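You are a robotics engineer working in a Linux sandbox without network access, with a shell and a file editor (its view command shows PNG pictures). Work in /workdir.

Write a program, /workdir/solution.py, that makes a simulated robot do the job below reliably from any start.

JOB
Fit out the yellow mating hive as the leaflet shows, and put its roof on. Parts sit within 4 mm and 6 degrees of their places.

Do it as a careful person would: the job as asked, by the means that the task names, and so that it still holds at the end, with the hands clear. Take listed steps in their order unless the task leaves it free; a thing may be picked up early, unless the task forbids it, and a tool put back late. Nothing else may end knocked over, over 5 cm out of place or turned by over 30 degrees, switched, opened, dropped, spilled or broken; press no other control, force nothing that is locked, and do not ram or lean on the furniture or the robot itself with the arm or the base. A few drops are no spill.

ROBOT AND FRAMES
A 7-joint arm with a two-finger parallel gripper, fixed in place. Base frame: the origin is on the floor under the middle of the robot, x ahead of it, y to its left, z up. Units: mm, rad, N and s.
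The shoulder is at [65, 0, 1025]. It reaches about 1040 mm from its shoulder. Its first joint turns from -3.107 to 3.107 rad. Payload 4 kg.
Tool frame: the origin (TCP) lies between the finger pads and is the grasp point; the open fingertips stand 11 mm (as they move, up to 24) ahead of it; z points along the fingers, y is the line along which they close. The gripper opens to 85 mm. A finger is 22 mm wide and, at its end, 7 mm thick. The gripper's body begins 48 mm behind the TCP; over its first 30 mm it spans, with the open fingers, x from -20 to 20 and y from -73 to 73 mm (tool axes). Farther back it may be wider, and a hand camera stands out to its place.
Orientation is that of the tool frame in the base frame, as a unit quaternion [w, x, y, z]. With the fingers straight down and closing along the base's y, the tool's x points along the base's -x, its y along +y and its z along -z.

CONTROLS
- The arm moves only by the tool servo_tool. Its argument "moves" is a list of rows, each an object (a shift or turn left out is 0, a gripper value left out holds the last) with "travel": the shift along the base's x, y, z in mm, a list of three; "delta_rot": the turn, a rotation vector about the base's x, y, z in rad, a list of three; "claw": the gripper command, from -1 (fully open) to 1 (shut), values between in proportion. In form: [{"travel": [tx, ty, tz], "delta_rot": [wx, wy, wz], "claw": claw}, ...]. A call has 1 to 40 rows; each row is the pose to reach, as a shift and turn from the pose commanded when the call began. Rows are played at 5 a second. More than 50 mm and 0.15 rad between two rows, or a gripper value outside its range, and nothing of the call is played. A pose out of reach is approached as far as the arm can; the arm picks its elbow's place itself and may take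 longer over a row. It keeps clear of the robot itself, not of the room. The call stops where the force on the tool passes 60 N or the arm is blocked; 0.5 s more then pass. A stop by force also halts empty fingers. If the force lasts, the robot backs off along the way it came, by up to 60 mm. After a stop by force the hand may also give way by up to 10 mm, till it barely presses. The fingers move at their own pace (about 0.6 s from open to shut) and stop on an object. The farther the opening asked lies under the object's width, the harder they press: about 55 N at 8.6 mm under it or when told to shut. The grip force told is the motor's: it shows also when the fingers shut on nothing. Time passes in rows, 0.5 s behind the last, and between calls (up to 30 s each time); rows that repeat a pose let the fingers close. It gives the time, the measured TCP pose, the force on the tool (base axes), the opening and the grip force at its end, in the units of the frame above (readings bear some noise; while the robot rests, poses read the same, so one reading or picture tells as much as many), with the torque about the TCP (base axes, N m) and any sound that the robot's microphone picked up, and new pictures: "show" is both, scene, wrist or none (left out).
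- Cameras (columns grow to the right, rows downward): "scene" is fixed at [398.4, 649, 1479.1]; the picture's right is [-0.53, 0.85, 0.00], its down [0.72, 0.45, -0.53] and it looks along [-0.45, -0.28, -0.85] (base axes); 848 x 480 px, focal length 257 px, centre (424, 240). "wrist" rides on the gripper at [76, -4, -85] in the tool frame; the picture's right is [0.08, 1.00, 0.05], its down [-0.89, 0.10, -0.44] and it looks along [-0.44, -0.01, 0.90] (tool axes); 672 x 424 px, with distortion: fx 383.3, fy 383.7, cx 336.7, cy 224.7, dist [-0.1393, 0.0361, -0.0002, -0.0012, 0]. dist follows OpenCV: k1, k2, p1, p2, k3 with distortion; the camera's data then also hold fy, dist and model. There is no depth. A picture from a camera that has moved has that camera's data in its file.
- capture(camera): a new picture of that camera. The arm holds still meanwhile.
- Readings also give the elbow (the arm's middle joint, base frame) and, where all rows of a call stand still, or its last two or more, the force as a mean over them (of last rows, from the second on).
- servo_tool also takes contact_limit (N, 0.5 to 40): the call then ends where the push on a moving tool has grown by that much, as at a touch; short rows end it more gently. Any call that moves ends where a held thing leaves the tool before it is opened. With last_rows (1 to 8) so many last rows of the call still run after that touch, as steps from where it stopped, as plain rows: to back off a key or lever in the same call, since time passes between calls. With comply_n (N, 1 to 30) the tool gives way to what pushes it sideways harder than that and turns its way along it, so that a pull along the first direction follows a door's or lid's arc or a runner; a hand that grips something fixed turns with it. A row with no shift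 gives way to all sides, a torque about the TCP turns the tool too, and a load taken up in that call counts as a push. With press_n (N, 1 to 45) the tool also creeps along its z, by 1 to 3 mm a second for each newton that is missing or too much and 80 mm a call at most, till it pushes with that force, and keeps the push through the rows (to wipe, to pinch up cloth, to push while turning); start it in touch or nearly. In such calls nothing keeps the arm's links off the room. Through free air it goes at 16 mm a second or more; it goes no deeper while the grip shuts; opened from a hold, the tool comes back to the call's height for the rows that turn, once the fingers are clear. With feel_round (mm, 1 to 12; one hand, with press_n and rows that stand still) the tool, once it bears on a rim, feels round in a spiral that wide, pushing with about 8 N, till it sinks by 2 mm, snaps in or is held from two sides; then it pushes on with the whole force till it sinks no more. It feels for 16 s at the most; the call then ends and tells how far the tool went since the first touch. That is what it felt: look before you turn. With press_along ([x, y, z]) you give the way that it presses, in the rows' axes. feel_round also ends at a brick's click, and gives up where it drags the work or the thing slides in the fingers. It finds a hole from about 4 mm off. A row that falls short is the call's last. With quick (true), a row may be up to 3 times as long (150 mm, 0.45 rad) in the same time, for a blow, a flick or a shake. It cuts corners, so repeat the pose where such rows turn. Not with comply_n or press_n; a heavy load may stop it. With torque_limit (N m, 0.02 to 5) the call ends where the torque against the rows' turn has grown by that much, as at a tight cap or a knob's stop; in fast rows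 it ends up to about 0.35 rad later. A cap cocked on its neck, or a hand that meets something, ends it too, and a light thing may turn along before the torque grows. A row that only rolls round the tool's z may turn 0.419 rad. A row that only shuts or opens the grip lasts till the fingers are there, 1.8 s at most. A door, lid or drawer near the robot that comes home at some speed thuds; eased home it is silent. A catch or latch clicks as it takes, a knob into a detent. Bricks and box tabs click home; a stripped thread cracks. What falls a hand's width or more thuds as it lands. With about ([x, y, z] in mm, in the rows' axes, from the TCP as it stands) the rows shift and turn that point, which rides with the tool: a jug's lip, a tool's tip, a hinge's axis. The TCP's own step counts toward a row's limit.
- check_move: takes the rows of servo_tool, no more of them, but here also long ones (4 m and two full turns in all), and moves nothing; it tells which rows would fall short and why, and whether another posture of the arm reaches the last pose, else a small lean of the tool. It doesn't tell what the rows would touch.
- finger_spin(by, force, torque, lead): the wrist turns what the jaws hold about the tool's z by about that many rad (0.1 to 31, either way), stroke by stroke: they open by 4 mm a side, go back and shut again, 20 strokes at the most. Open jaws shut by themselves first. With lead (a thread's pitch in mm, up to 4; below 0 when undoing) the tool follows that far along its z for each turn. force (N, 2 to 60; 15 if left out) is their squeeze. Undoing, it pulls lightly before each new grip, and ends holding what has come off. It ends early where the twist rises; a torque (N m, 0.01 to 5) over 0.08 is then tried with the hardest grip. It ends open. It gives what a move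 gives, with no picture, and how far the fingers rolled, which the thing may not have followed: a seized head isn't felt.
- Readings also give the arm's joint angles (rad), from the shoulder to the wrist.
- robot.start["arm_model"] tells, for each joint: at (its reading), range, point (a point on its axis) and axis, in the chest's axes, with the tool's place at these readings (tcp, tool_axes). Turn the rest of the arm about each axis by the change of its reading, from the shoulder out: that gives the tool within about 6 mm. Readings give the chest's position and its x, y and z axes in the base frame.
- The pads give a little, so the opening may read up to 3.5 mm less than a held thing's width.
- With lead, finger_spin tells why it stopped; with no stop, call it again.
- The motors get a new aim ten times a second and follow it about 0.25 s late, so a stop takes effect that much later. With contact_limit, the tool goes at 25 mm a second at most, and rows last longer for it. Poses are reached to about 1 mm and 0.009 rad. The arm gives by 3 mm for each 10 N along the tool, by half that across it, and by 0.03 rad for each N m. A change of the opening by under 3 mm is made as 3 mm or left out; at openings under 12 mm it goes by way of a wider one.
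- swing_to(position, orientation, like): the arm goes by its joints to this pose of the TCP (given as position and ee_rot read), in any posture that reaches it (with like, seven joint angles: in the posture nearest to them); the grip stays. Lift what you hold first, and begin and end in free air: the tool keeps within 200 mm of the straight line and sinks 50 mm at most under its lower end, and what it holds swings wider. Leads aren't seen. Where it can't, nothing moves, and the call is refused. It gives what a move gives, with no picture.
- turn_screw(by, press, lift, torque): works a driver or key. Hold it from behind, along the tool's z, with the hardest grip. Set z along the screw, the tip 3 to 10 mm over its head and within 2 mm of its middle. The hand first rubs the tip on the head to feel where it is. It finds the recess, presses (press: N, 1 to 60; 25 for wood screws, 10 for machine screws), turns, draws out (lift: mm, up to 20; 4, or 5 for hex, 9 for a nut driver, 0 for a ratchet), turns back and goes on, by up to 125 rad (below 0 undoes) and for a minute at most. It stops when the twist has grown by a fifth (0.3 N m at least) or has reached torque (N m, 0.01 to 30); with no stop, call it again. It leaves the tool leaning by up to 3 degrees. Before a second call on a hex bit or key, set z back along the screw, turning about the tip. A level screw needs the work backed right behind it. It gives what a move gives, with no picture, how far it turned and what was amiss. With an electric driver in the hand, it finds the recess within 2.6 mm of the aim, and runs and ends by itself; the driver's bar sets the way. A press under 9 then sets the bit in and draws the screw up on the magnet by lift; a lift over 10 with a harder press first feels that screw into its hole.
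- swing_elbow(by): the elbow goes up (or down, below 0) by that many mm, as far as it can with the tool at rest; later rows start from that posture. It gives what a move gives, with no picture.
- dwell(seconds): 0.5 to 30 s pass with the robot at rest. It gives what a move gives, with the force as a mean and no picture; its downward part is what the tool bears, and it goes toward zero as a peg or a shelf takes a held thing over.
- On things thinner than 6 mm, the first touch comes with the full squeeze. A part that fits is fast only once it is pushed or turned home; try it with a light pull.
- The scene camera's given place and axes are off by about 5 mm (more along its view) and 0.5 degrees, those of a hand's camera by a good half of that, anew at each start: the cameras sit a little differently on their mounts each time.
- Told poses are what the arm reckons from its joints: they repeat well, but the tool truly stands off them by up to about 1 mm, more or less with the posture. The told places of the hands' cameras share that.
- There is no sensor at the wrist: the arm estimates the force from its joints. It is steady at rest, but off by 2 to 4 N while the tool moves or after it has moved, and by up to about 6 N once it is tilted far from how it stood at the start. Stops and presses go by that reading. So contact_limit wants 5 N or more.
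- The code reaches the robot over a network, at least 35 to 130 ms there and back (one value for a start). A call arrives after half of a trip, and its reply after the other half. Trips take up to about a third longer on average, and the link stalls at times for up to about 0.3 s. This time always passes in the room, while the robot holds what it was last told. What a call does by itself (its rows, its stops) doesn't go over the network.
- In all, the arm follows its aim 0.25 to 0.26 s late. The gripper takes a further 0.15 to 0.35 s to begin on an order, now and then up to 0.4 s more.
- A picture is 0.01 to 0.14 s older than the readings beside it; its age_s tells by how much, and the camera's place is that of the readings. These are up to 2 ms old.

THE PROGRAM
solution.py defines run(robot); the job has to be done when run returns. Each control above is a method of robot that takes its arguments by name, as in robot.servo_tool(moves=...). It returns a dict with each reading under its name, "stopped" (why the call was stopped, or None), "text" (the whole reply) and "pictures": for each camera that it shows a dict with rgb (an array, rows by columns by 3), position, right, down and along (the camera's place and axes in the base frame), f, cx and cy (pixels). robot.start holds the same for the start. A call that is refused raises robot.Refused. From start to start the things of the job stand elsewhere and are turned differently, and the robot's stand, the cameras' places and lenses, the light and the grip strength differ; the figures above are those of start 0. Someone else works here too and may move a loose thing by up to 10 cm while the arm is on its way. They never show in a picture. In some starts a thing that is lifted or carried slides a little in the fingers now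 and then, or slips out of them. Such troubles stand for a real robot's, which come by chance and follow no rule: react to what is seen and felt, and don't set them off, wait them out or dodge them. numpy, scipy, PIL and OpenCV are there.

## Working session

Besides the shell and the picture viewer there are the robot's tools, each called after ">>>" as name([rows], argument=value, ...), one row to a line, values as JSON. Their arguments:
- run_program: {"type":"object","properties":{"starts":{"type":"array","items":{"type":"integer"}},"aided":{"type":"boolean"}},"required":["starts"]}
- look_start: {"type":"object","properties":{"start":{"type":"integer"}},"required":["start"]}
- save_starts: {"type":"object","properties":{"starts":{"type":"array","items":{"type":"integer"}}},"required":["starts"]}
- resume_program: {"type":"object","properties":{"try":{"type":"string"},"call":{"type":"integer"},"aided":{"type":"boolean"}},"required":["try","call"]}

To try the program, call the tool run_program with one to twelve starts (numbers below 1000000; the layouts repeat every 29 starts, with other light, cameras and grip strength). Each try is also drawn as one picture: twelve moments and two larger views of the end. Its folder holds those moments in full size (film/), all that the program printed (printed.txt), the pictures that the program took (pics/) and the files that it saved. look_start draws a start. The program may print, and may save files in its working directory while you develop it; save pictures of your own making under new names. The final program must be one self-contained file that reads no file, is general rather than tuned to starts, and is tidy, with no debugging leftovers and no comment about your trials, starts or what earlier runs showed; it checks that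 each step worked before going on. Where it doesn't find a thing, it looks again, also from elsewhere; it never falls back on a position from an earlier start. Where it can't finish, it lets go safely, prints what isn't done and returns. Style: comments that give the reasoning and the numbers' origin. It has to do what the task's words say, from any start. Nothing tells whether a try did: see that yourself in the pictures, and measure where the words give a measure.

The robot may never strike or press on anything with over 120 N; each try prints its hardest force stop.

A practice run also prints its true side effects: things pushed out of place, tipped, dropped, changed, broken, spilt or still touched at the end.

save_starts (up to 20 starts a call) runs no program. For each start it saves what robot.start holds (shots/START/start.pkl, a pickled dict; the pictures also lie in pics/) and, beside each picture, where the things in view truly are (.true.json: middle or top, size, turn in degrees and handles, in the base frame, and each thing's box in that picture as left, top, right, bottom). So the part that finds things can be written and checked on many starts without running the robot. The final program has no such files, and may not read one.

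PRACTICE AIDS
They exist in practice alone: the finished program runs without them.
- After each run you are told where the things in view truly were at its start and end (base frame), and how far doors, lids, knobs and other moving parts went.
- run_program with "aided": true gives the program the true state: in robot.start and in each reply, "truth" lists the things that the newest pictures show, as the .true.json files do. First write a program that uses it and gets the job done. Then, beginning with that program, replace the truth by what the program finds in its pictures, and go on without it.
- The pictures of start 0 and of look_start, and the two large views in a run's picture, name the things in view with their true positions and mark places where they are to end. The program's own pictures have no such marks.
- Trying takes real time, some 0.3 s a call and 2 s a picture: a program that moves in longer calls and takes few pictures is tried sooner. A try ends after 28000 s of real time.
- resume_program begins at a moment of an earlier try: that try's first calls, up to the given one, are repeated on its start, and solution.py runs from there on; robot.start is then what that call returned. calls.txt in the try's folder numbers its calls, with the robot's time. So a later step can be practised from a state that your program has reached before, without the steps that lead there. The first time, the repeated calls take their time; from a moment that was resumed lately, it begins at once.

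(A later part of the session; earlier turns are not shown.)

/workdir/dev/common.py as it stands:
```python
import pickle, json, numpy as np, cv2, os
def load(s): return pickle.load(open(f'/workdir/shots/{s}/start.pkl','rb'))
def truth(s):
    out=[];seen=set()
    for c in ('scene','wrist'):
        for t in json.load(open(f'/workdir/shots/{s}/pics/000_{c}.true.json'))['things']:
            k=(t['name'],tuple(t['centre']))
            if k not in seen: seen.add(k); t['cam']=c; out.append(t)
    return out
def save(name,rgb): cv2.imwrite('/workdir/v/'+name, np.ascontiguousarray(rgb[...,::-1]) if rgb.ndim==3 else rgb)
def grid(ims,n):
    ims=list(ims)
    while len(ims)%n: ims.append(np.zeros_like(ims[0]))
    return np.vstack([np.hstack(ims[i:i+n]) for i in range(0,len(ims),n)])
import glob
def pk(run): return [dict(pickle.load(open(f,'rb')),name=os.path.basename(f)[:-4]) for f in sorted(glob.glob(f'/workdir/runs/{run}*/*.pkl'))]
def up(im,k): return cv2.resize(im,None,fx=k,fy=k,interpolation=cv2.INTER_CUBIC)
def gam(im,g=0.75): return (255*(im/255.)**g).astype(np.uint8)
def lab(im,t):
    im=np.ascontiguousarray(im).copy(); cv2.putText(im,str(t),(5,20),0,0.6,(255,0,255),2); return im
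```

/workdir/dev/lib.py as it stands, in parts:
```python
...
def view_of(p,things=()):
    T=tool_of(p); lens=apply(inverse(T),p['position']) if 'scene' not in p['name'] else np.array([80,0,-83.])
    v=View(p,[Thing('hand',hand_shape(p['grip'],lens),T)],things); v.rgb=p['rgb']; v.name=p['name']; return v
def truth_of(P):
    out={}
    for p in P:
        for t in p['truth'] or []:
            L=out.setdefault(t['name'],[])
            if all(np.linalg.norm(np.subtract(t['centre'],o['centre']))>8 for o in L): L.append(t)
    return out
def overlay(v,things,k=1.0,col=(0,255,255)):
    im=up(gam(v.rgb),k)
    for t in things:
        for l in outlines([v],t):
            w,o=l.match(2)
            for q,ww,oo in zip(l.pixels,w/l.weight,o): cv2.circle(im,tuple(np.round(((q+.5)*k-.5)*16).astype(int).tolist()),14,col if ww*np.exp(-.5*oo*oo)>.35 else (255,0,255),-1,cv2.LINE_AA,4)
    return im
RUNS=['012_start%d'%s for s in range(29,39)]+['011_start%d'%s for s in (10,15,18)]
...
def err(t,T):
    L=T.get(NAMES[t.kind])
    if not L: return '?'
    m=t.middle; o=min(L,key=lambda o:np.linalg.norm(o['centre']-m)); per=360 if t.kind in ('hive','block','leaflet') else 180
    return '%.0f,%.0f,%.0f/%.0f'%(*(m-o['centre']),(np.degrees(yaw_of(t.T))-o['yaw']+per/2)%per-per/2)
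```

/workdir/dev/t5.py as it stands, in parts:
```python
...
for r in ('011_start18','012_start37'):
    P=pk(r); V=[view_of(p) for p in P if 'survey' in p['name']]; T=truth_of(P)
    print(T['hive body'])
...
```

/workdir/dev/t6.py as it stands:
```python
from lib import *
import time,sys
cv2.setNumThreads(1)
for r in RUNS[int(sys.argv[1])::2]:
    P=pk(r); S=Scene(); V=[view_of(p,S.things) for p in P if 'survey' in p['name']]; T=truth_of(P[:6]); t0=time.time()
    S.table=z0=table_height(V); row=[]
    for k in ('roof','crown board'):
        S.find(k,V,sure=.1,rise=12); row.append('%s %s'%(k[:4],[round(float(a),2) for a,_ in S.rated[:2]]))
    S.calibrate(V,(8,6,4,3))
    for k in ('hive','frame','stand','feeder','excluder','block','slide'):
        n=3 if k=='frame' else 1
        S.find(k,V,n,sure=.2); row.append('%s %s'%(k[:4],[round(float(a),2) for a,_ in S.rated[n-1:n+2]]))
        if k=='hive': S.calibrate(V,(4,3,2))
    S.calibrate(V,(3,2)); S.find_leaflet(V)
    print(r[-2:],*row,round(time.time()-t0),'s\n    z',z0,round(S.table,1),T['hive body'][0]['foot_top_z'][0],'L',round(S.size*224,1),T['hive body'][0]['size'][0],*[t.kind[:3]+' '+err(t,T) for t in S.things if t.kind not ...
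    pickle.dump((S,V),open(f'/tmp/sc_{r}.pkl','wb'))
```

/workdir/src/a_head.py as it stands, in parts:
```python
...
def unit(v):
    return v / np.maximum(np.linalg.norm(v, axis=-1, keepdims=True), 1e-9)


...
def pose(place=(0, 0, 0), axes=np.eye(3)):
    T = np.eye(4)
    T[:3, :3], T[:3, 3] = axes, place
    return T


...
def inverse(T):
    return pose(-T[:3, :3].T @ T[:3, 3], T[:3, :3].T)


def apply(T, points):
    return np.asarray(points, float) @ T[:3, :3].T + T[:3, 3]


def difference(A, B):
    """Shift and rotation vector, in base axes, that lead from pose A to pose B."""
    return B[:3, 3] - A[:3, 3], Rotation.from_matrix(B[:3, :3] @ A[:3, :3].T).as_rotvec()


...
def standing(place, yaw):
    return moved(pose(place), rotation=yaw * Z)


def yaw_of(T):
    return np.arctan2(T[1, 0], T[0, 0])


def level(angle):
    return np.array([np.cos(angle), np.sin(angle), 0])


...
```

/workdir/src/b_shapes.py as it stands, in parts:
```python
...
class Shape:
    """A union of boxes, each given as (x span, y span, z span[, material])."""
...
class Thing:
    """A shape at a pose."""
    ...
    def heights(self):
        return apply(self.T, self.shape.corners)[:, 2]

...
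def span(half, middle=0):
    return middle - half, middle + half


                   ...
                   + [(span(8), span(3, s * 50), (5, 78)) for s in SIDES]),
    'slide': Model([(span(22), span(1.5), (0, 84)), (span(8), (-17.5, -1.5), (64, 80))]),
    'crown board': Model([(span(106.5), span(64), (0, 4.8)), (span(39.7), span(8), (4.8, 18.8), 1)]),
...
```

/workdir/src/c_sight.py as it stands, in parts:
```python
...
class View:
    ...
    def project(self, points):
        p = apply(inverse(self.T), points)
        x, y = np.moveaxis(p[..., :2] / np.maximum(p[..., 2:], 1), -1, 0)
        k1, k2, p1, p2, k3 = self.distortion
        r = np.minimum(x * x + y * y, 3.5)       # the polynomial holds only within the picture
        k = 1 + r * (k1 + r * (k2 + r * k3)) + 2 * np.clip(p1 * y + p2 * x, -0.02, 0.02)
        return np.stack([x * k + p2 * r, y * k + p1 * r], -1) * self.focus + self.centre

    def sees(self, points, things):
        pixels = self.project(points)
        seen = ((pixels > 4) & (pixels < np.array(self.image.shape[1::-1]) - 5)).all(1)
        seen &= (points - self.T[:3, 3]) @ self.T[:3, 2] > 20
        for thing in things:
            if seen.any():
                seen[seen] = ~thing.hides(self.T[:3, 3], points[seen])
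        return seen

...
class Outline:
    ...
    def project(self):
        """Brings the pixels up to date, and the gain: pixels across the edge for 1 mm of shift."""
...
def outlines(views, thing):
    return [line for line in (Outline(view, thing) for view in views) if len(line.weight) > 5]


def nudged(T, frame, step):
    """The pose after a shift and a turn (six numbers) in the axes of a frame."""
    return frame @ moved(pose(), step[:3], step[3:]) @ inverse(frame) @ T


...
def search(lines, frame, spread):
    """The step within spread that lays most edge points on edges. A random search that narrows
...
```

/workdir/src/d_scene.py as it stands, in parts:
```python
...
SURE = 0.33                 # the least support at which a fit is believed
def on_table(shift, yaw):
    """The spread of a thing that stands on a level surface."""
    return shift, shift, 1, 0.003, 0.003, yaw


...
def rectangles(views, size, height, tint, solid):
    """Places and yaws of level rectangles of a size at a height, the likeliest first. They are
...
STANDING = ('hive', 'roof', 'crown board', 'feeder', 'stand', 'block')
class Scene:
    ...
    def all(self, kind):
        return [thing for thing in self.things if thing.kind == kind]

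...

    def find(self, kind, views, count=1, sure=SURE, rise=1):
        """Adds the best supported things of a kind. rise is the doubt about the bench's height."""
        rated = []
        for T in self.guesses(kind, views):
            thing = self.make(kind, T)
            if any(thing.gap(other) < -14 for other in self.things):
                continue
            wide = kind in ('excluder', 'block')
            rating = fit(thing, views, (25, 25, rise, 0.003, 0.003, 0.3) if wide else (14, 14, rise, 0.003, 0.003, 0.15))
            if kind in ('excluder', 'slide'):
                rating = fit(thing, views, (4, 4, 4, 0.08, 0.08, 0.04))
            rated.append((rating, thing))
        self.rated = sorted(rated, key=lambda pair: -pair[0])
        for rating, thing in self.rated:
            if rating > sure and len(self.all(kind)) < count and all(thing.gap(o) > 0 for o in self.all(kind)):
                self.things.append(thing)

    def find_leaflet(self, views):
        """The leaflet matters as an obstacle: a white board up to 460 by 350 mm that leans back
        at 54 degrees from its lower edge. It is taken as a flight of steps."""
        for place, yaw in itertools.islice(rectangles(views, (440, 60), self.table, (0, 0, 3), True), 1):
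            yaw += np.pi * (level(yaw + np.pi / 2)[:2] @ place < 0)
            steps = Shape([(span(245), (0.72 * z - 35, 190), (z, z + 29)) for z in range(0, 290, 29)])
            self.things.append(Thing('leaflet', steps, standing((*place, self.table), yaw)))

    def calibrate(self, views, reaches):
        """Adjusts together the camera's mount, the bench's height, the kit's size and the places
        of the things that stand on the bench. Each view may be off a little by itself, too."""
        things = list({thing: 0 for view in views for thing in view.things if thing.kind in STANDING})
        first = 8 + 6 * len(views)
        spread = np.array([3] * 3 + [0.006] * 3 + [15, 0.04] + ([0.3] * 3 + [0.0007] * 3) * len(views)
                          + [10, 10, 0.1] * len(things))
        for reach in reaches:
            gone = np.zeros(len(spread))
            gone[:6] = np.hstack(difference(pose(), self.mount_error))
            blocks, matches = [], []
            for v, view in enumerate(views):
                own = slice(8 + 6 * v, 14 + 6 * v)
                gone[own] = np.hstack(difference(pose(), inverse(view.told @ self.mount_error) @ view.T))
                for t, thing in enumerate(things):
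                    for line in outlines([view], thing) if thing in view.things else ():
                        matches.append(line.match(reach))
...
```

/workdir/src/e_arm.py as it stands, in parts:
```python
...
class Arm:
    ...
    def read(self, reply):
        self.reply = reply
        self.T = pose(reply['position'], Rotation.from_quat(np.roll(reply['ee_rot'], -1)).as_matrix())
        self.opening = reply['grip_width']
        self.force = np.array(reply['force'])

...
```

View /workdir/v/a.png

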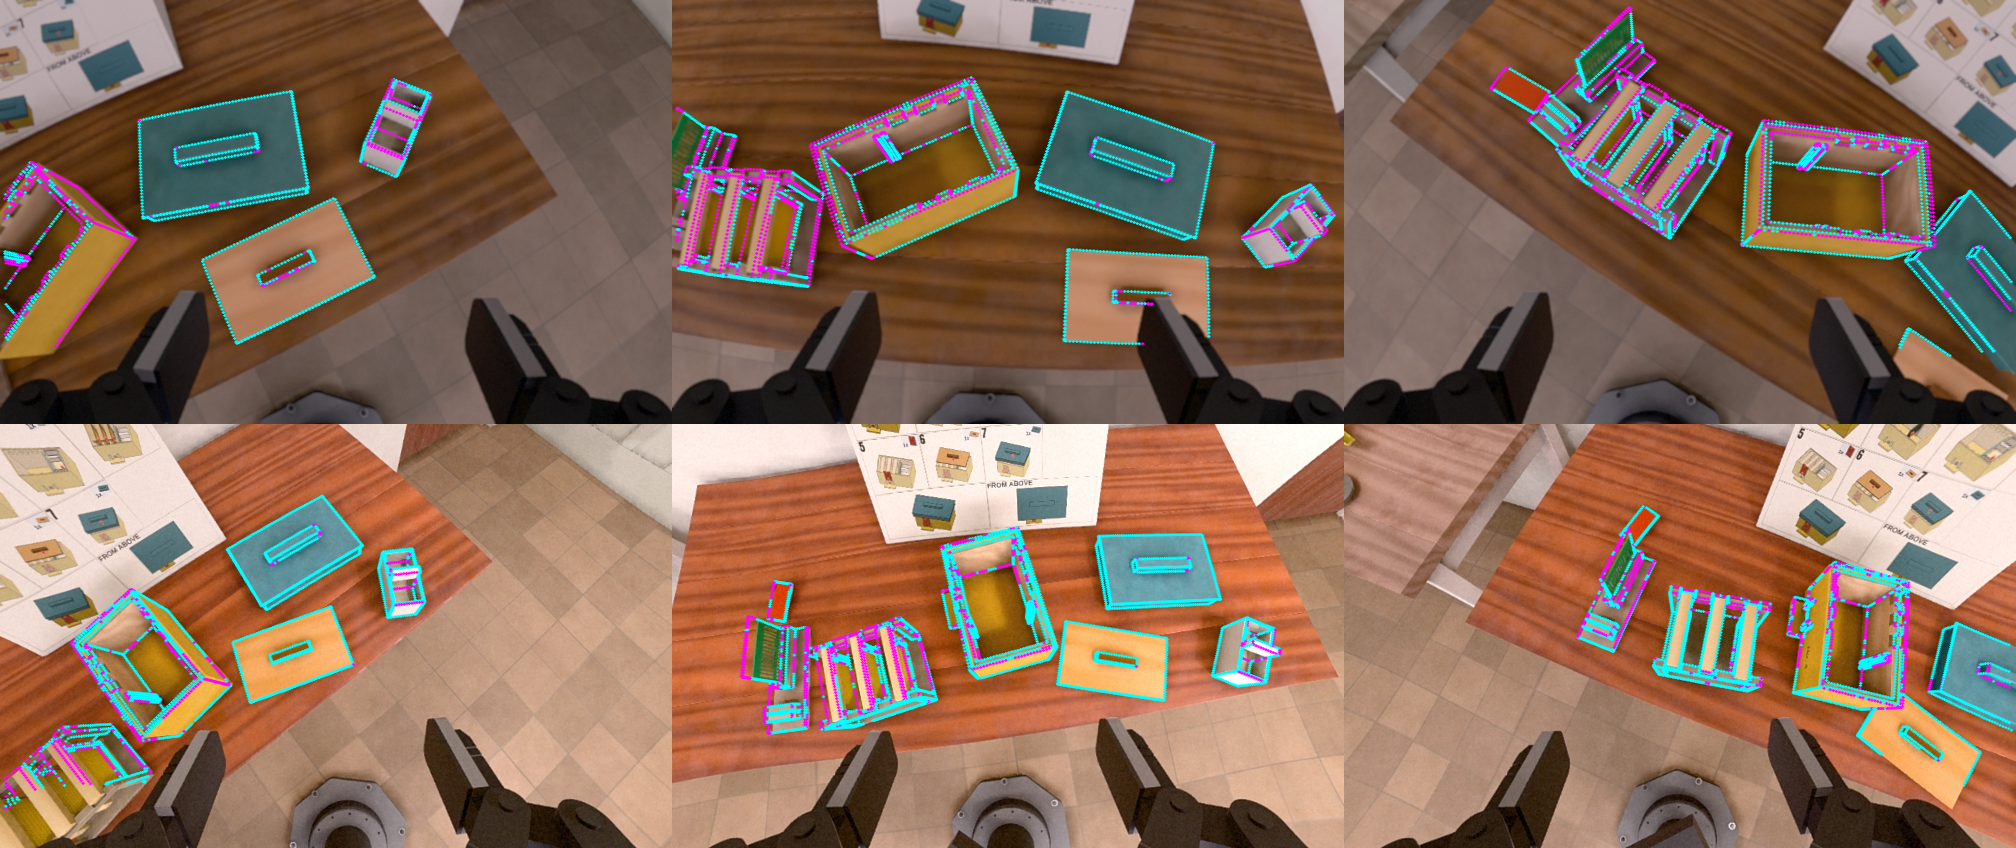

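```bash
cd /workdir && python - <<'E'
s=open('/workdir/src/d_scene.py').read()
s=s.replace('''sure=SURE, rise=1):
        """Adds the best supported things of a kind. rise is the doubt about the bench's height."""''','''sure=SURE):
        """Adds the best supported things of a kind."""''')
s=s.replace('''            wide = kind in ('excluder', 'block')
            rating = fit(thing, views, (25, 25, rise, 0.003, 0.003, 0.3) if wide else (14, 14, rise, 0.003, 0.003, 0.15))
''','''            rating = fit(thing, views, on_table(25, 0.3) if kind in ('excluder', 'block') else on_table(14, 0.15))
''')
s=s.replace('''        for reach in reaches:
            gone = np.zeros(len(spread))''','''        for thing in things:
            thing.T = standing((*thing.T[:2, 3], self.table), yaw_of(thing.T))
        for reach in reaches:
            gone = np.zeros(len(spread))''')
s=s.replace('''    def calibrate(self, views, reaches):''','''    def align(self, view, thing):
        """Shifts a view, before the mount is known, so that it shows a thing where that is
        thought to be. Tells whether it did."""
        twin = thing.at(thing.T)
        others, view.things = view.things, [other for other in view.things if other is not thing]
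        rating = fit(twin, [view], (14, 14, 14, 0.015, 0.015, 0.03))
        view.things, view.T = others, thing.T @ inverse(twin.T) @ view.T
        return rating

    def calibrate(self, views, reaches):''')
open('/workdir/src/d_scene.py','w').write(s)
s=open('/workdir/dev/t6.py').read()
s=s.replace(",rise=12","").replace("T=truth_of(P[:6])","T=truth_of(P)")
s=s.replace("S.find_leaflet(V)\n","""S.find_leaflet(V); z1=S.table; m1=np.hstack(difference(pose(),S.mount_error))
    for p in P:
        if 'body' in p['name']:
            v=view_of(p,S.things); v.T=v.told@S.mount_error; row.append(round(float(S.align(v,S.all('hive')[0])),2)); V.append(v)
    S.calibrate(V,(5,3,2)); m2=np.hstack(difference(pose(),S.mount_error))
    row.append('\\n    mount %s %s jit %s'%(m1*[1,1,1,1e3,1e3,1e3],m2*[1,1,1,1e3,1e3,1e3],np.std([np.hstack(difference(v.told@S.mount_error,v.T)) for v in V],axis=0)*[1,1,1,1e3,1e3,1e3]))
""").replace("z0,round(S.table,1)","z0,round(z1,1),round(S.table,1)")
open('/workdir/dev/t6.py','w').write(s)
E
cd dev; export OMP_NUM_THREADS=1; python t6.py 0 > o1 2>&1 & python t6.py 1 >o2 2>&1; wait; cat o1 o2 | sed 's/roof.*hive \[/hive [/; s/stan \[.*slid/slid/'
```

```text
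29 hive [0.72, 0.61, 0.35] fram [0.56, 0.38, 0.37] slid [0.78, 0.57, 0.54] 0.71 0.76 0.74 
    mount [ 0.98  1.06 -0.3   0.6  -3.32  3.12] [-1.01  0.89  1.18  2.38 -3.66 -1.29] jit [0.13 0.17 0.12 0.33 0.28 0.3 ] 19 s
    z 744.0 747.4 744.3 744.0 L 217.8 217.0 hiv 1,0,1/0 sta -1,1,1/0 fee 2,-0,1/0 exc 2,-2,-0/2 blo 0,1,1/0 sli 2,-1,2/-1 lea 253,-106,22/-88
31 hive [0.82, 0.65, 0.3] fram [0.67, 0.51, 0.47] slid [0.85, 0.74, 0.64] 0.83 0.83 0.85 
    mount [ 1.36 -0.3   1.35 -6.24  2.59 -1.1 ] [ 2.53  0.68  2.56 -5.37  3.81  1.89] jit [0.09 0.08 0.12 0.18 0.27 0.27] 19 s
    z 750.0 744.8 743.5 741.0 L 218.7 218.0 hiv 1,0,2/0 sta 0,1,2/0 fee -0,-0,2/-0 exc -2,1,0/1 blo 0,1,2/-0 sli -2,1,4/0 lea 3,17,16/-2
33 hive [0.77, 0.63, 0.44] fram [0.68, 0.37, 0.31] slid [0.76, 0.43, 0.42] 0.81 0.8 0.82 
    mount [ 0.06  0.11 -0.59 -1.55 -4.   -0.33] [-2.04  1.06 -2.16 -1.4  -5.11 -4.7 ] jit [0.09 0.11 0.2  0.34 0.32 0.34] 20 s
    z 738.0 735.8 738.1 739.0 L 211.0 211.0 hiv -0,1,-0/0 sta 0,1,-1/-0 fee 1,1,-1/0 exc 4,-4,-0/2 blo 1,0,-1/0 sli 2,-3,0/0 lea 18,5,12/-3
35 hive [0.76, 0.58, 0.36] fram [0.61, 0.48, 0.37] slid [0.81, 0.62, 0.55] 0.79 0.75 0.77 
    mount [1.43 1.95 0.96 3.08 3.86 7.29] [-0.32  1.66  0.41  2.21  3.19  3.31] jit [0.21 0.08 0.11 0.49 0.49 0.46] 19 s
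    z 750.0 746.0 746.8 748.0 L 217.8 217.0 hiv 1,1,-1/-0 sta -1,1,-1/-0 fee 0,-1,-1/-0 exc 3,2,-2/2 blo -0,2,-1/0 sli 2,2,-0/-1 lea 12,11,7/2
37 hive [0.63, 0.45, 0.33] fram [0.54, 0.54, 0.42] slid [0.71, 0.58, 0.46] 0.66 0.69 0.69 
    mount [ 0.52  1.76 -3.13  7.8   4.24 -1.  ] [ 0.29  2.79 -3.24 10.14  3.06 -2.48] jit [0.18 0.13 0.2  0.33 0.33 0.71] 19 s
    z 747.0 741.4 740.9 746.0 L 210.8 210.0 hiv 1,0,-5/-0 sta -0,1,-4/0 fee 1,-0,-5/1 exc 2,-0,-4/2 blo 0,1,-5/-0 sli 2,-0,-4/-0 lea 8,28,17/1
10 hive [0.79, 0.65, 0.38] fram [0.59, 0.47, 0.4] slid [0.79, 0.74, 0.53] 0.82 0.83 
    mount [ 1.25  1.   -0.09 -2.51 -0.26 -1.83] [ 1.15  0.44  0.65 -0.43  0.67 -1.12] jit [0.12 0.18 0.18 0.47 0.53 0.37] 19 s
    z 735.0 735.6 732.6 736.0 L 216.7 216.0 hiv 0,0,-3/0 sta -0,-0,-3/-0 fee 0,0,-3/0 exc -1,-3,-2/0 blo -1,0,-3/0 sli -1,-3,-3/-0 lea 8,-7,-1/-1
18 hive [0.74, 0.55, 0.35] fram [0.59, 0.4, 0.38] slid [0.64, 0.56, 0.52] 0.75 0.76 0.75 
    mount [ 1.17  0.18 -0.02 -0.95 -2.16 -1.39] [-0.55 -0.37  1.97 -0.13 -3.06 -5.08] jit [0.16 0.19 0.2  0.45 0.32 0.28] 19 s
    z 744.0 745.5 741.6 742.0 L 211.1 210.0 hiv 0,1,0/0 sta -1,-0,-0/-0 fee 1,1,-0/1 exc 2,-1,2/-1 blo -1,1,-0/-0 sli 2,-3,-0/-0 lea 9,10,14/0
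30 hive [0.73, 0.56, 0.32] fram [0.62, 0.24, 0.2] slid [0.79, 0.65, 0.57] 0.79 0.75 0.74 
    mount [-0.09 -0.23  0.07 -5.75 -7.29  1.9 ] [-2.    1.12  4.61 -3.87 -8.28 -2.15] jit [0.15 0.09 0.16 0.19 0.47 0.31] 20 s
    z 756.0 748.0 742.6 738.0 L 223.5 223.0 hiv -0,1,4/0 sta -0,-0,4/0 fee 0,0,4/0 exc 2,-4,3/-0 blo -1,1,5/0 sli 1,-2,6/0 lea -44,314,9/97
32 hive [0.78, 0.63, 0.45] fram [0.63, 0.41, 0.27] slid [0.72, 0.53, 0.52] 0.81 0.78 0.81 
    mount [-1.92  1.19 -1.37  0.27  2.3   3.41] [-3.98  0.21 -2.44  0.43  1.76 -0.71] jit [0.09 0.08 0.13 0.24 0.17 0.25] 19 s
    z 726.0 728.5 728.3 732.0 L 218.6 218.0 hiv 0,-1,-3/1 sta -1,-0,-3/0 fee 0,0,-4/-1 exc 2,-2,-4/-0 blo -1,-1,-3/0 sli 2,-2,-4/0 lea 7,7,9/1
34 hive [0.79, 0.65, 0.42] fram [0.66, 0.31, 0.27] slid [0.84, 0.62, 0.61] 0.81 0.84 0.84 
    mount [-1.2   0.82 -0.84 -4.79 -1.07  5.46] [-2.89  0.02 -0.38 -6.18 -1.9   1.96] jit [0.07 0.09 0.2  0.22 0.23 0.29] 18 s
    z 738.0 739.6 738.5 738.0 L 220.3 221.0 hiv -1,-0,1/0 sta -1,-0,1/-0 fee -0,0,1/0 exc 1,1,1/-1 blo -1,-1,1/-0 sli 1,-1,2/1 lea 3,3,6/2
36 hive [0.82, 0.64, 0.38] fram [0.64, 0.49, 0.37] slid [0.87, 0.56, 0.52] 0.84 0.79 0.84 
    mount [-2.03  0.55 -0.79 -2.86 -1.58  3.75] [-3.16 -0.99 -2.69 -3.47 -2.06  1.62] jit [0.1  0.12 0.14 0.27 0.19 0.12] 18 s
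    z 738.0 738.0 739.2 739.0 L 214.4 214.0 hiv 0,0,-0/-0 sta 0,0,-0/-0 fee -0,1,0/-0 exc 2,-0,-4/1 blo -0,0,1/0 sli 1,-0,1/0 lea 10,12,14/-2
38 hive [0.79, 0.65, 0.51] fram [0.71, 0.7, 0.66] slid [0.76, 0.55, 0.54] 0.8 0.81 0.81 
    mount [ 1.22 -0.25 -1.06  1.21 -4.67 -0.42] [-1.01 -0.85 -0.89  1.26 -6.08 -5.41] jit [0.09 0.11 0.24 0.43 0.33 0.29] 19 s
    z 756.0 752.4 751.2 749.0 L 209.7 210.0 hiv 0,-0,2/-0 sta 1,-1,2/-0 fee 0,-1,2/0 exc 3,-1,-3/1 blo 0,0,2/-0 sli 4,-3,3/0 lea 16,-9,3/-3
15 hive [0.8, 0.66, 0.39] fram [0.66, 0.41, 0.4] slid [0.73, 0.66, 0.59] 0.84 0.82 0.86 
    mount [-1.27  0.38  0.1  -0.09  6.5  -0.01] [-0.55  1.13 -1.49  0.04  5.9   0.96] jit [0.14 0.34 0.26 1.02 0.51 0.61] 19 s
    z 723.0 724.7 727.4 731.0 L 208.9 209.0 hiv -1,1,-3/0 sta -2,-0,-4/-0 fee -1,0,-4/-0 exc -2,2,-9/0 blo -2,1,-4/1 sli -1,3,-5/2 lea 10,18,12/-1
```

```bash
cd /workdir && python - <<'E'
s=open('/workdir/src/d_scene.py').read()
a=s.index("    def align("); b=s.index("    def calibrate(")
s=s[:a]+'''    def align(self, view):
        """Shifts a view onto the things as they are known, for as long as the mount is not."""
        lines = [line for thing in self.things if thing.kind in STANDING for line in outlines([view], thing)]
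        if lines:
            frame = pose(np.vstack([line.project().points for line in lines]).mean(0))
            step = search(lines, frame, np.array([14, 14, 14, 0.015, 0.015, 0.02]))
            view.T = nudged(view.T, frame, -step)

'''+s[b:]
a=s.index("        for place, yaw in itertools.islice(rectangles(views, (440"); b=s.index("    def align(")
s=s[:a]+'''        steps = Shape([(span(245), (0.72 * z - 35, 190), (z, z + 29)) for z in range(0, 290, 29)])
        for place, yaw in itertools.islice(rectangles(views, (440, 60), self.table, (0, 0, 3), True), 30):
            yaw += np.pi * (level(yaw + np.pi / 2)[:2] @ place < 0)
            leaflet = Thing('leaflet', steps, standing((*place, self.table), yaw))
            facing = level(yaw + np.pi / 2)[:2] @ unit(place) > 0.8 and np.linalg.norm(place) < 900
            if facing and all(leaflet.gap(thing) > -25 for thing in self.things):
                self.things.append(leaflet)
                return

'''+s[b:]
open('/workdir/src/d_scene.py','w').write(s)
E
cd dev; cat > t9.py <<'E'
from lib import *
ims=[]
def crop(v,t,k=5,h=56):
    im=overlay(v,[t],k); c=((v.project(t.middle)+.5)*k).astype(int); im=cv2.copyMakeBorder(im,*[h*k]*4,0); 
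    return cv2.resize(im[c[1]:c[1]+2*h*k,c[0]:c[0]+2*h*k],(400,400),interpolation=cv2.INTER_AREA)
for r in RUNS:
    S,V=pickle.load(open(f'/tmp/sc_{r}.pkl','rb')); P=pk(r); T=truth_of(P)
    S.things.remove(S.all('leaflet')[0]); S.find_leaflet(V[:5])
    W=[view_of(p,S.things) for p in P if 'slide' in p['name']]
    for v in W: v.T=v.told@S.mount_error; S.align(v)
    S.calibrate(V+W,(5,3,2))
    t=S.all('slide')[0]; s=fit(t,V+W,(5,5,5,.08,.08,.05)); e=S.all('excluder')[0]; s2=fit(e,V+W,(5,5,5,.05,.05,.05))
    print(r[-2:],round(S.table-T['hive body'][0]['foot_top_z'][0],1),'lea',err(S.all('leaflet')[0],T),'slide %.2f'%s,err(t,T),'tilt %.1f %d roll %.1f'%(np.degrees(np.arccos(t.T[2,2])),T['entrance slide'][0]['tilt'],57.3*t.T[2,0]),'low %.1f'%(t.heights[:8].min()-S.table),'%.1f'%(t.heights[8:].min()-S.table),'exc %.2f'%s2,err(e,T),e.T[2,:2]*57,apply(inverse(S.all('block')[0].T),e.T[:3,3])/S.size)
    pickle.dump((S,V+W),open(f'/tmp/sd_{r}.pkl','wb'))
    if r[-2:] in ('31','32','36','10','18'): ims+=[crop(v,t,4,75) for v in W]
save('a.png',grid(ims,5))
E
python t9.py
```

```text
29 -1.9 lea 1,33,20/2 slide 0.76 -0,1,-1/-1 tilt 75.7 76 roll -0.3 low -0.1 0.2 exc 0.68 1,1,-2/3 [1.83 0.28] [-0.17 41.81  5.31]
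30 2.6 lea 1,17,7/2 slide 0.80 -0,-1,5/1 tilt 76.4 76 roll 1.0 low 1.6 1.3 exc 0.74 0,-2,2/0 [-1.12  0.03] [ 3.97 42.77  5.45]
31 0.9 lea 3,17,15/-2 slide 0.86 0,1,1/0 tilt 75.7 76 roll 0.4 low -0.5 -0.2 exc 0.77 1,1,-2/-0 [-2.25  0.55] [ 3.52 41.84  3.21]
32 -0.9 lea 4,13,12/1 slide 0.75 0,0,-1/0 tilt 74.7 76 roll 0.7 low -2.4 -0.9 exc 0.81 -0,-0,-0/0 [ 0.73 -0.25] [ 0.61 42.44  6.47]
33 -1.1 lea 15,8,12/-3 slide 0.78 0,0,-0/0 tilt 75.4 76 roll -0.4 low -0.1 0.6 exc 0.78 1,-1,-2/2 [0.39 0.48] [ 1.84 42.13  4.82]
34 1.1 lea 3,6,6/2 slide 0.86 -0,-0,2/1 tilt 74.6 76 roll 0.6 low -0.8 0.9 exc 0.82 -0,0,2/-1 [ 2.83 -1.37] [-2.95 44.18  6.39]
35 -1.8 lea 9,11,6/2 slide 0.82 -0,1,-1/-0 tilt 76.1 76 roll -1.3 low 0.1 0.3 exc 0.74 1,1,-4/2 [-2.41  3.39] [ 4.64 39.04  2.87]
36 0.5 lea 19,3,15/-2 slide 0.87 -0,0,1/0 tilt 75.5 76 roll 0.0 low -0.7 -0.2 exc 0.83 0,0,1/1 [0.86 0.  ] [ 0.55 42.27  6.  ]
37 -2.1 lea -264,67,20/26 slide 0.71 1,0,-2/-0 tilt 76.2 76 roll -0.6 low -0.5 -0.6 exc 0.67 1,1,-2/1 [1.38 0.2 ] [-0.4  41.92  5.75]
38 2.0 lea -3,12,3/2 slide 0.76 1,-1,2/-0 tilt 75.4 76 roll -1.6 low -1.5 -0.5 exc 0.75 1,-0,-2/-0 [0.33 0.09] [ 0.76 42.08  2.04]
10 -4.2 lea 11,-4,-2/-1 slide 0.78 -0,-0,-4/-0 tilt 80.5 81 roll 2.1 low 4.3 -0.2 exc 0.69 0,0,-3/0 [ 2.68 -0.16] [-17.52  34.16   6.67]
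15 -4.4 lea 10,15,12/-1 slide 0.77 -0,1,-6/1 tilt 78.2 81 roll -0.4 low 2.4 0.0 exc 0.80 -1,0,-5/1 [1.12 0.16] [-0.13 42.2   5.71]
18 -1.7 lea 6,16,12/0 slide 0.64 -1,0,-2/0 tilt 89.9 90 roll -0.0 low -0.0 3.0 exc 0.68 0,1,-0/-0 [ 1.73 -0.67] [-0.19 43.29  7.19]
```

View /workdir/v/a.png

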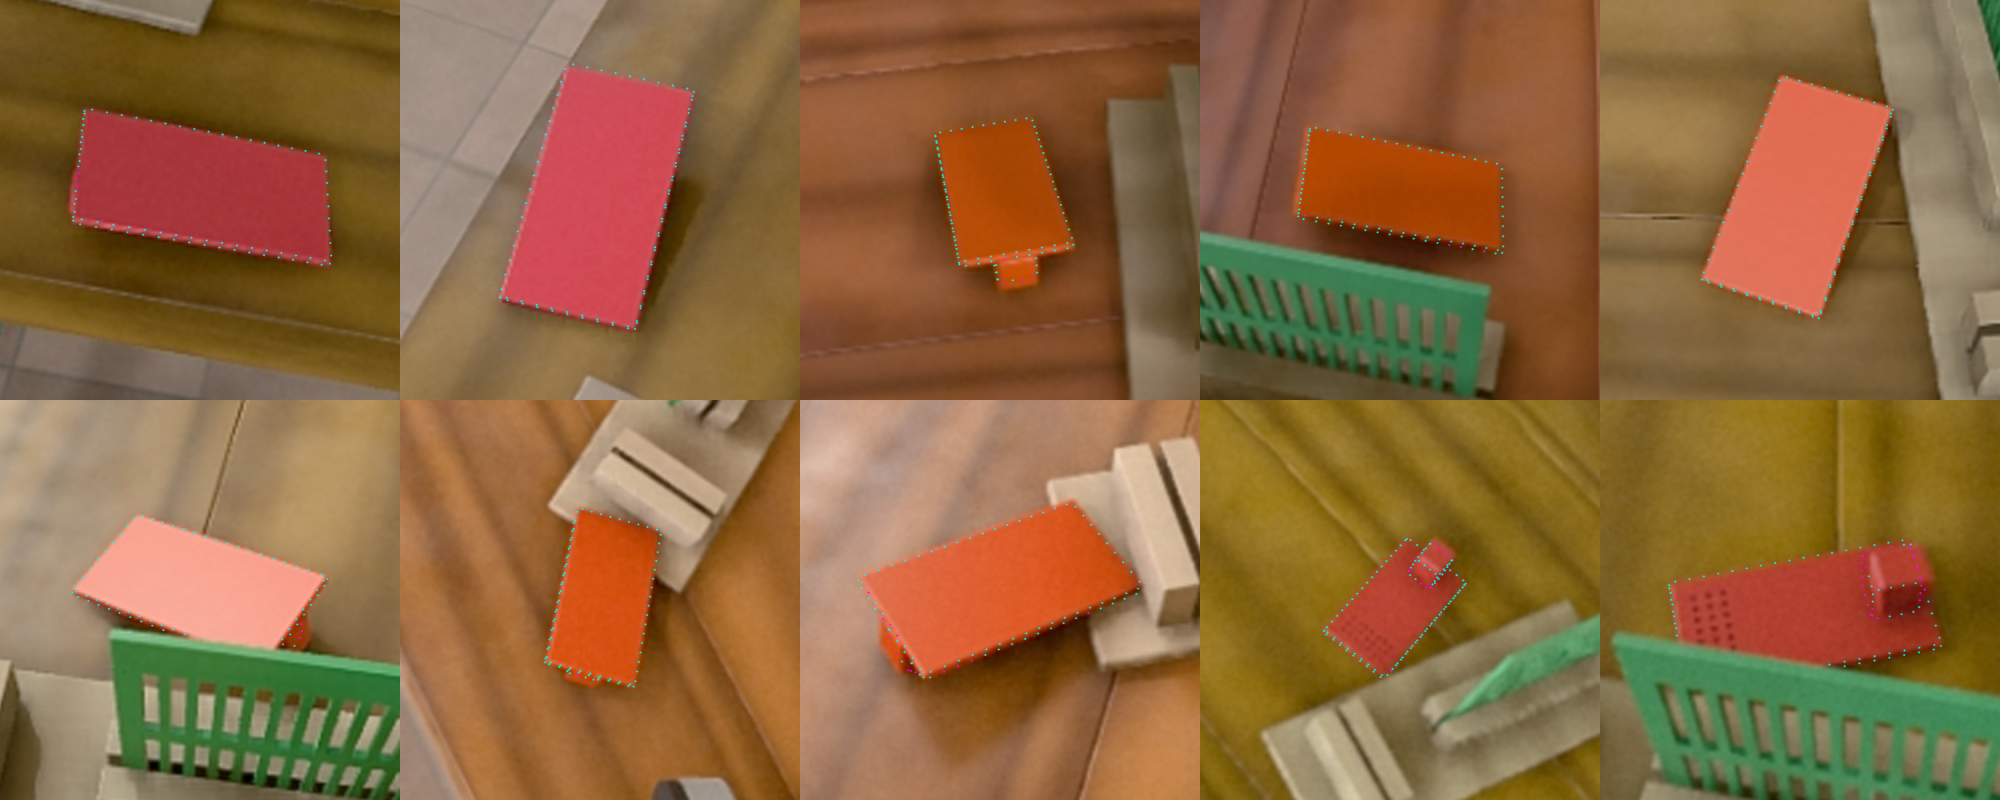

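```bash
cd /workdir && sed -i 's/(span(8), (-17.5, -1.5), (64, 80))/(span(8), (-18.5, -1.5), (68, 84))/' src/b_shapes.py && cd dev && cat > t10.py <<'E'
from lib import *
exec("def crop"+open('t9.py').read().split('def crop')[1].split('for r in')[0])
ims=[]
for r in ('012_start29','012_start35','012_start30'):
    S,V=pickle.load(open(f'/tmp/sd_{r}.pkl','rb')); e=S.all('excluder')[0]
    L=sorted(outlines(V,e),key=lambda l:np.linalg.norm(l.view.T[:3,3]-e.middle))[:4]
    ims+=[lab(crop(l.view,e,5,60),l.view.name) for l in L]
save('a.png',grid(ims,4))
for s in range(0,29,3):
    T={t['name']:t for t in truth(s)}; k=T['hive body']['size'][0]/224; print(round(k,3),np.array(T['queen excluder']['size'])/k,(np.array(T['queen excluder']['foot_top_z'])-T['hive body']['foot_top_z'][0])/k)
E
python t10.py
```

```text
Traceback (most recent call last):
  File "/workdir/dev/t10.py", line 7, in <module>
    ims+=[lab(crop(l.view,e,5,60),l.view.name) for l in L]
              ~~~~^^^^^^^^^^^^^^^
  File "<string>", line 3, in crop
cv2.error: OpenCV(4.12.0) /io/opencv/modules/imgproc/src/resize.cpp:4208: error: (-215:Assertion failed) !ssize.empty() in function 'resize'
```

View /workdir/v/a.png

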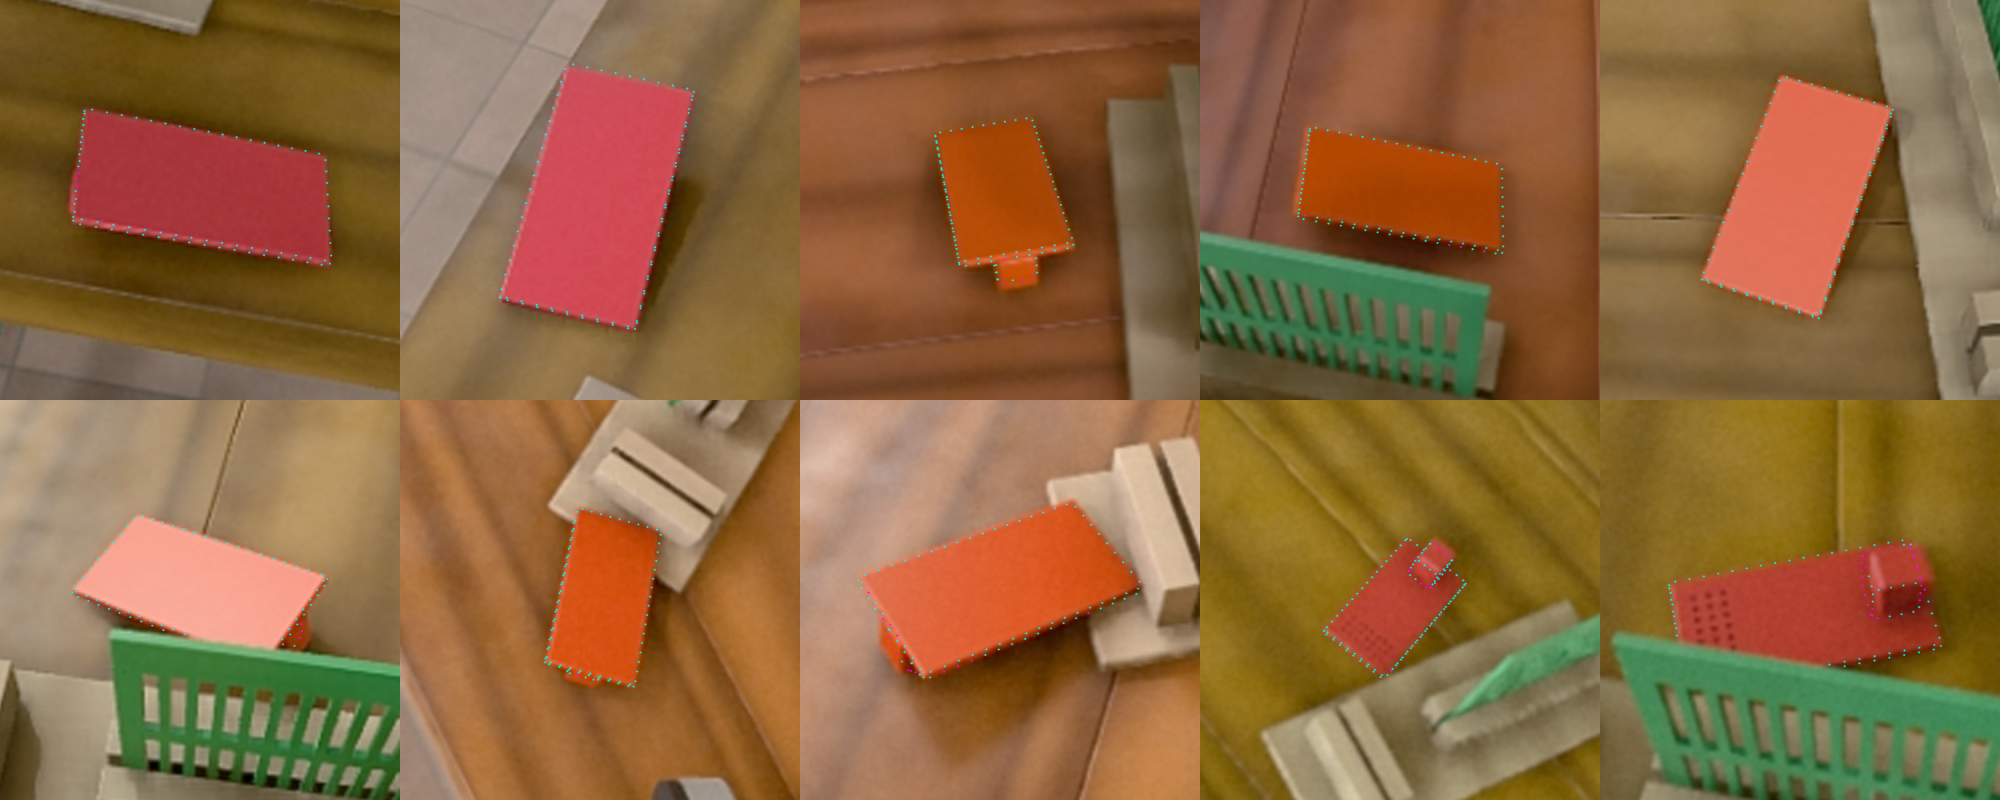

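```bash
cd /workdir/dev && cat >> lib.py <<'E'
def crop(v,t,k=5,h=56,things=None,out=400,at=None):
    im=overlay(v,things or [t],k); c=((v.project(t.middle if at is None else at)+.5)*k).astype(int); c=np.clip(c,0,im.shape[1::-1]); im=cv2.copyMakeBorder(im,*[h*k]*4,0)
    return cv2.resize(im[c[1]:c[1]+2*h*k,c[0]:c[0]+2*h*k],(out,out),interpolation=cv2.INTER_AREA)
E
sed -i '/^exec("def crop/d' t10.py; python t10.py
```

```text
0.969 [  3.1  111.48  97.03] [  5.16 102.19]
0.973 [  3.08 112.    97.61] [  6.17 102.75]
0.969 [  3.1  111.48  97.03] [  5.16 102.19]
0.938 [  3.2  112.    97.07] [  6.4  103.47]
0.955 [  3.14 112.    97.35] [  6.28 103.63]
0.933 [  3.22 111.46  96.46] [  6.43 102.89]
0.938 [  3.2  112.    97.07] [  5.33 102.4 ]
0.982 [  3.05 112.    96.73] [  6.11 103.85]
0.942 [  3.18 111.47  96.61] [  6.37 102.98]
0.991 [  3.03 112.    96.86] [  6.05 102.92]
```

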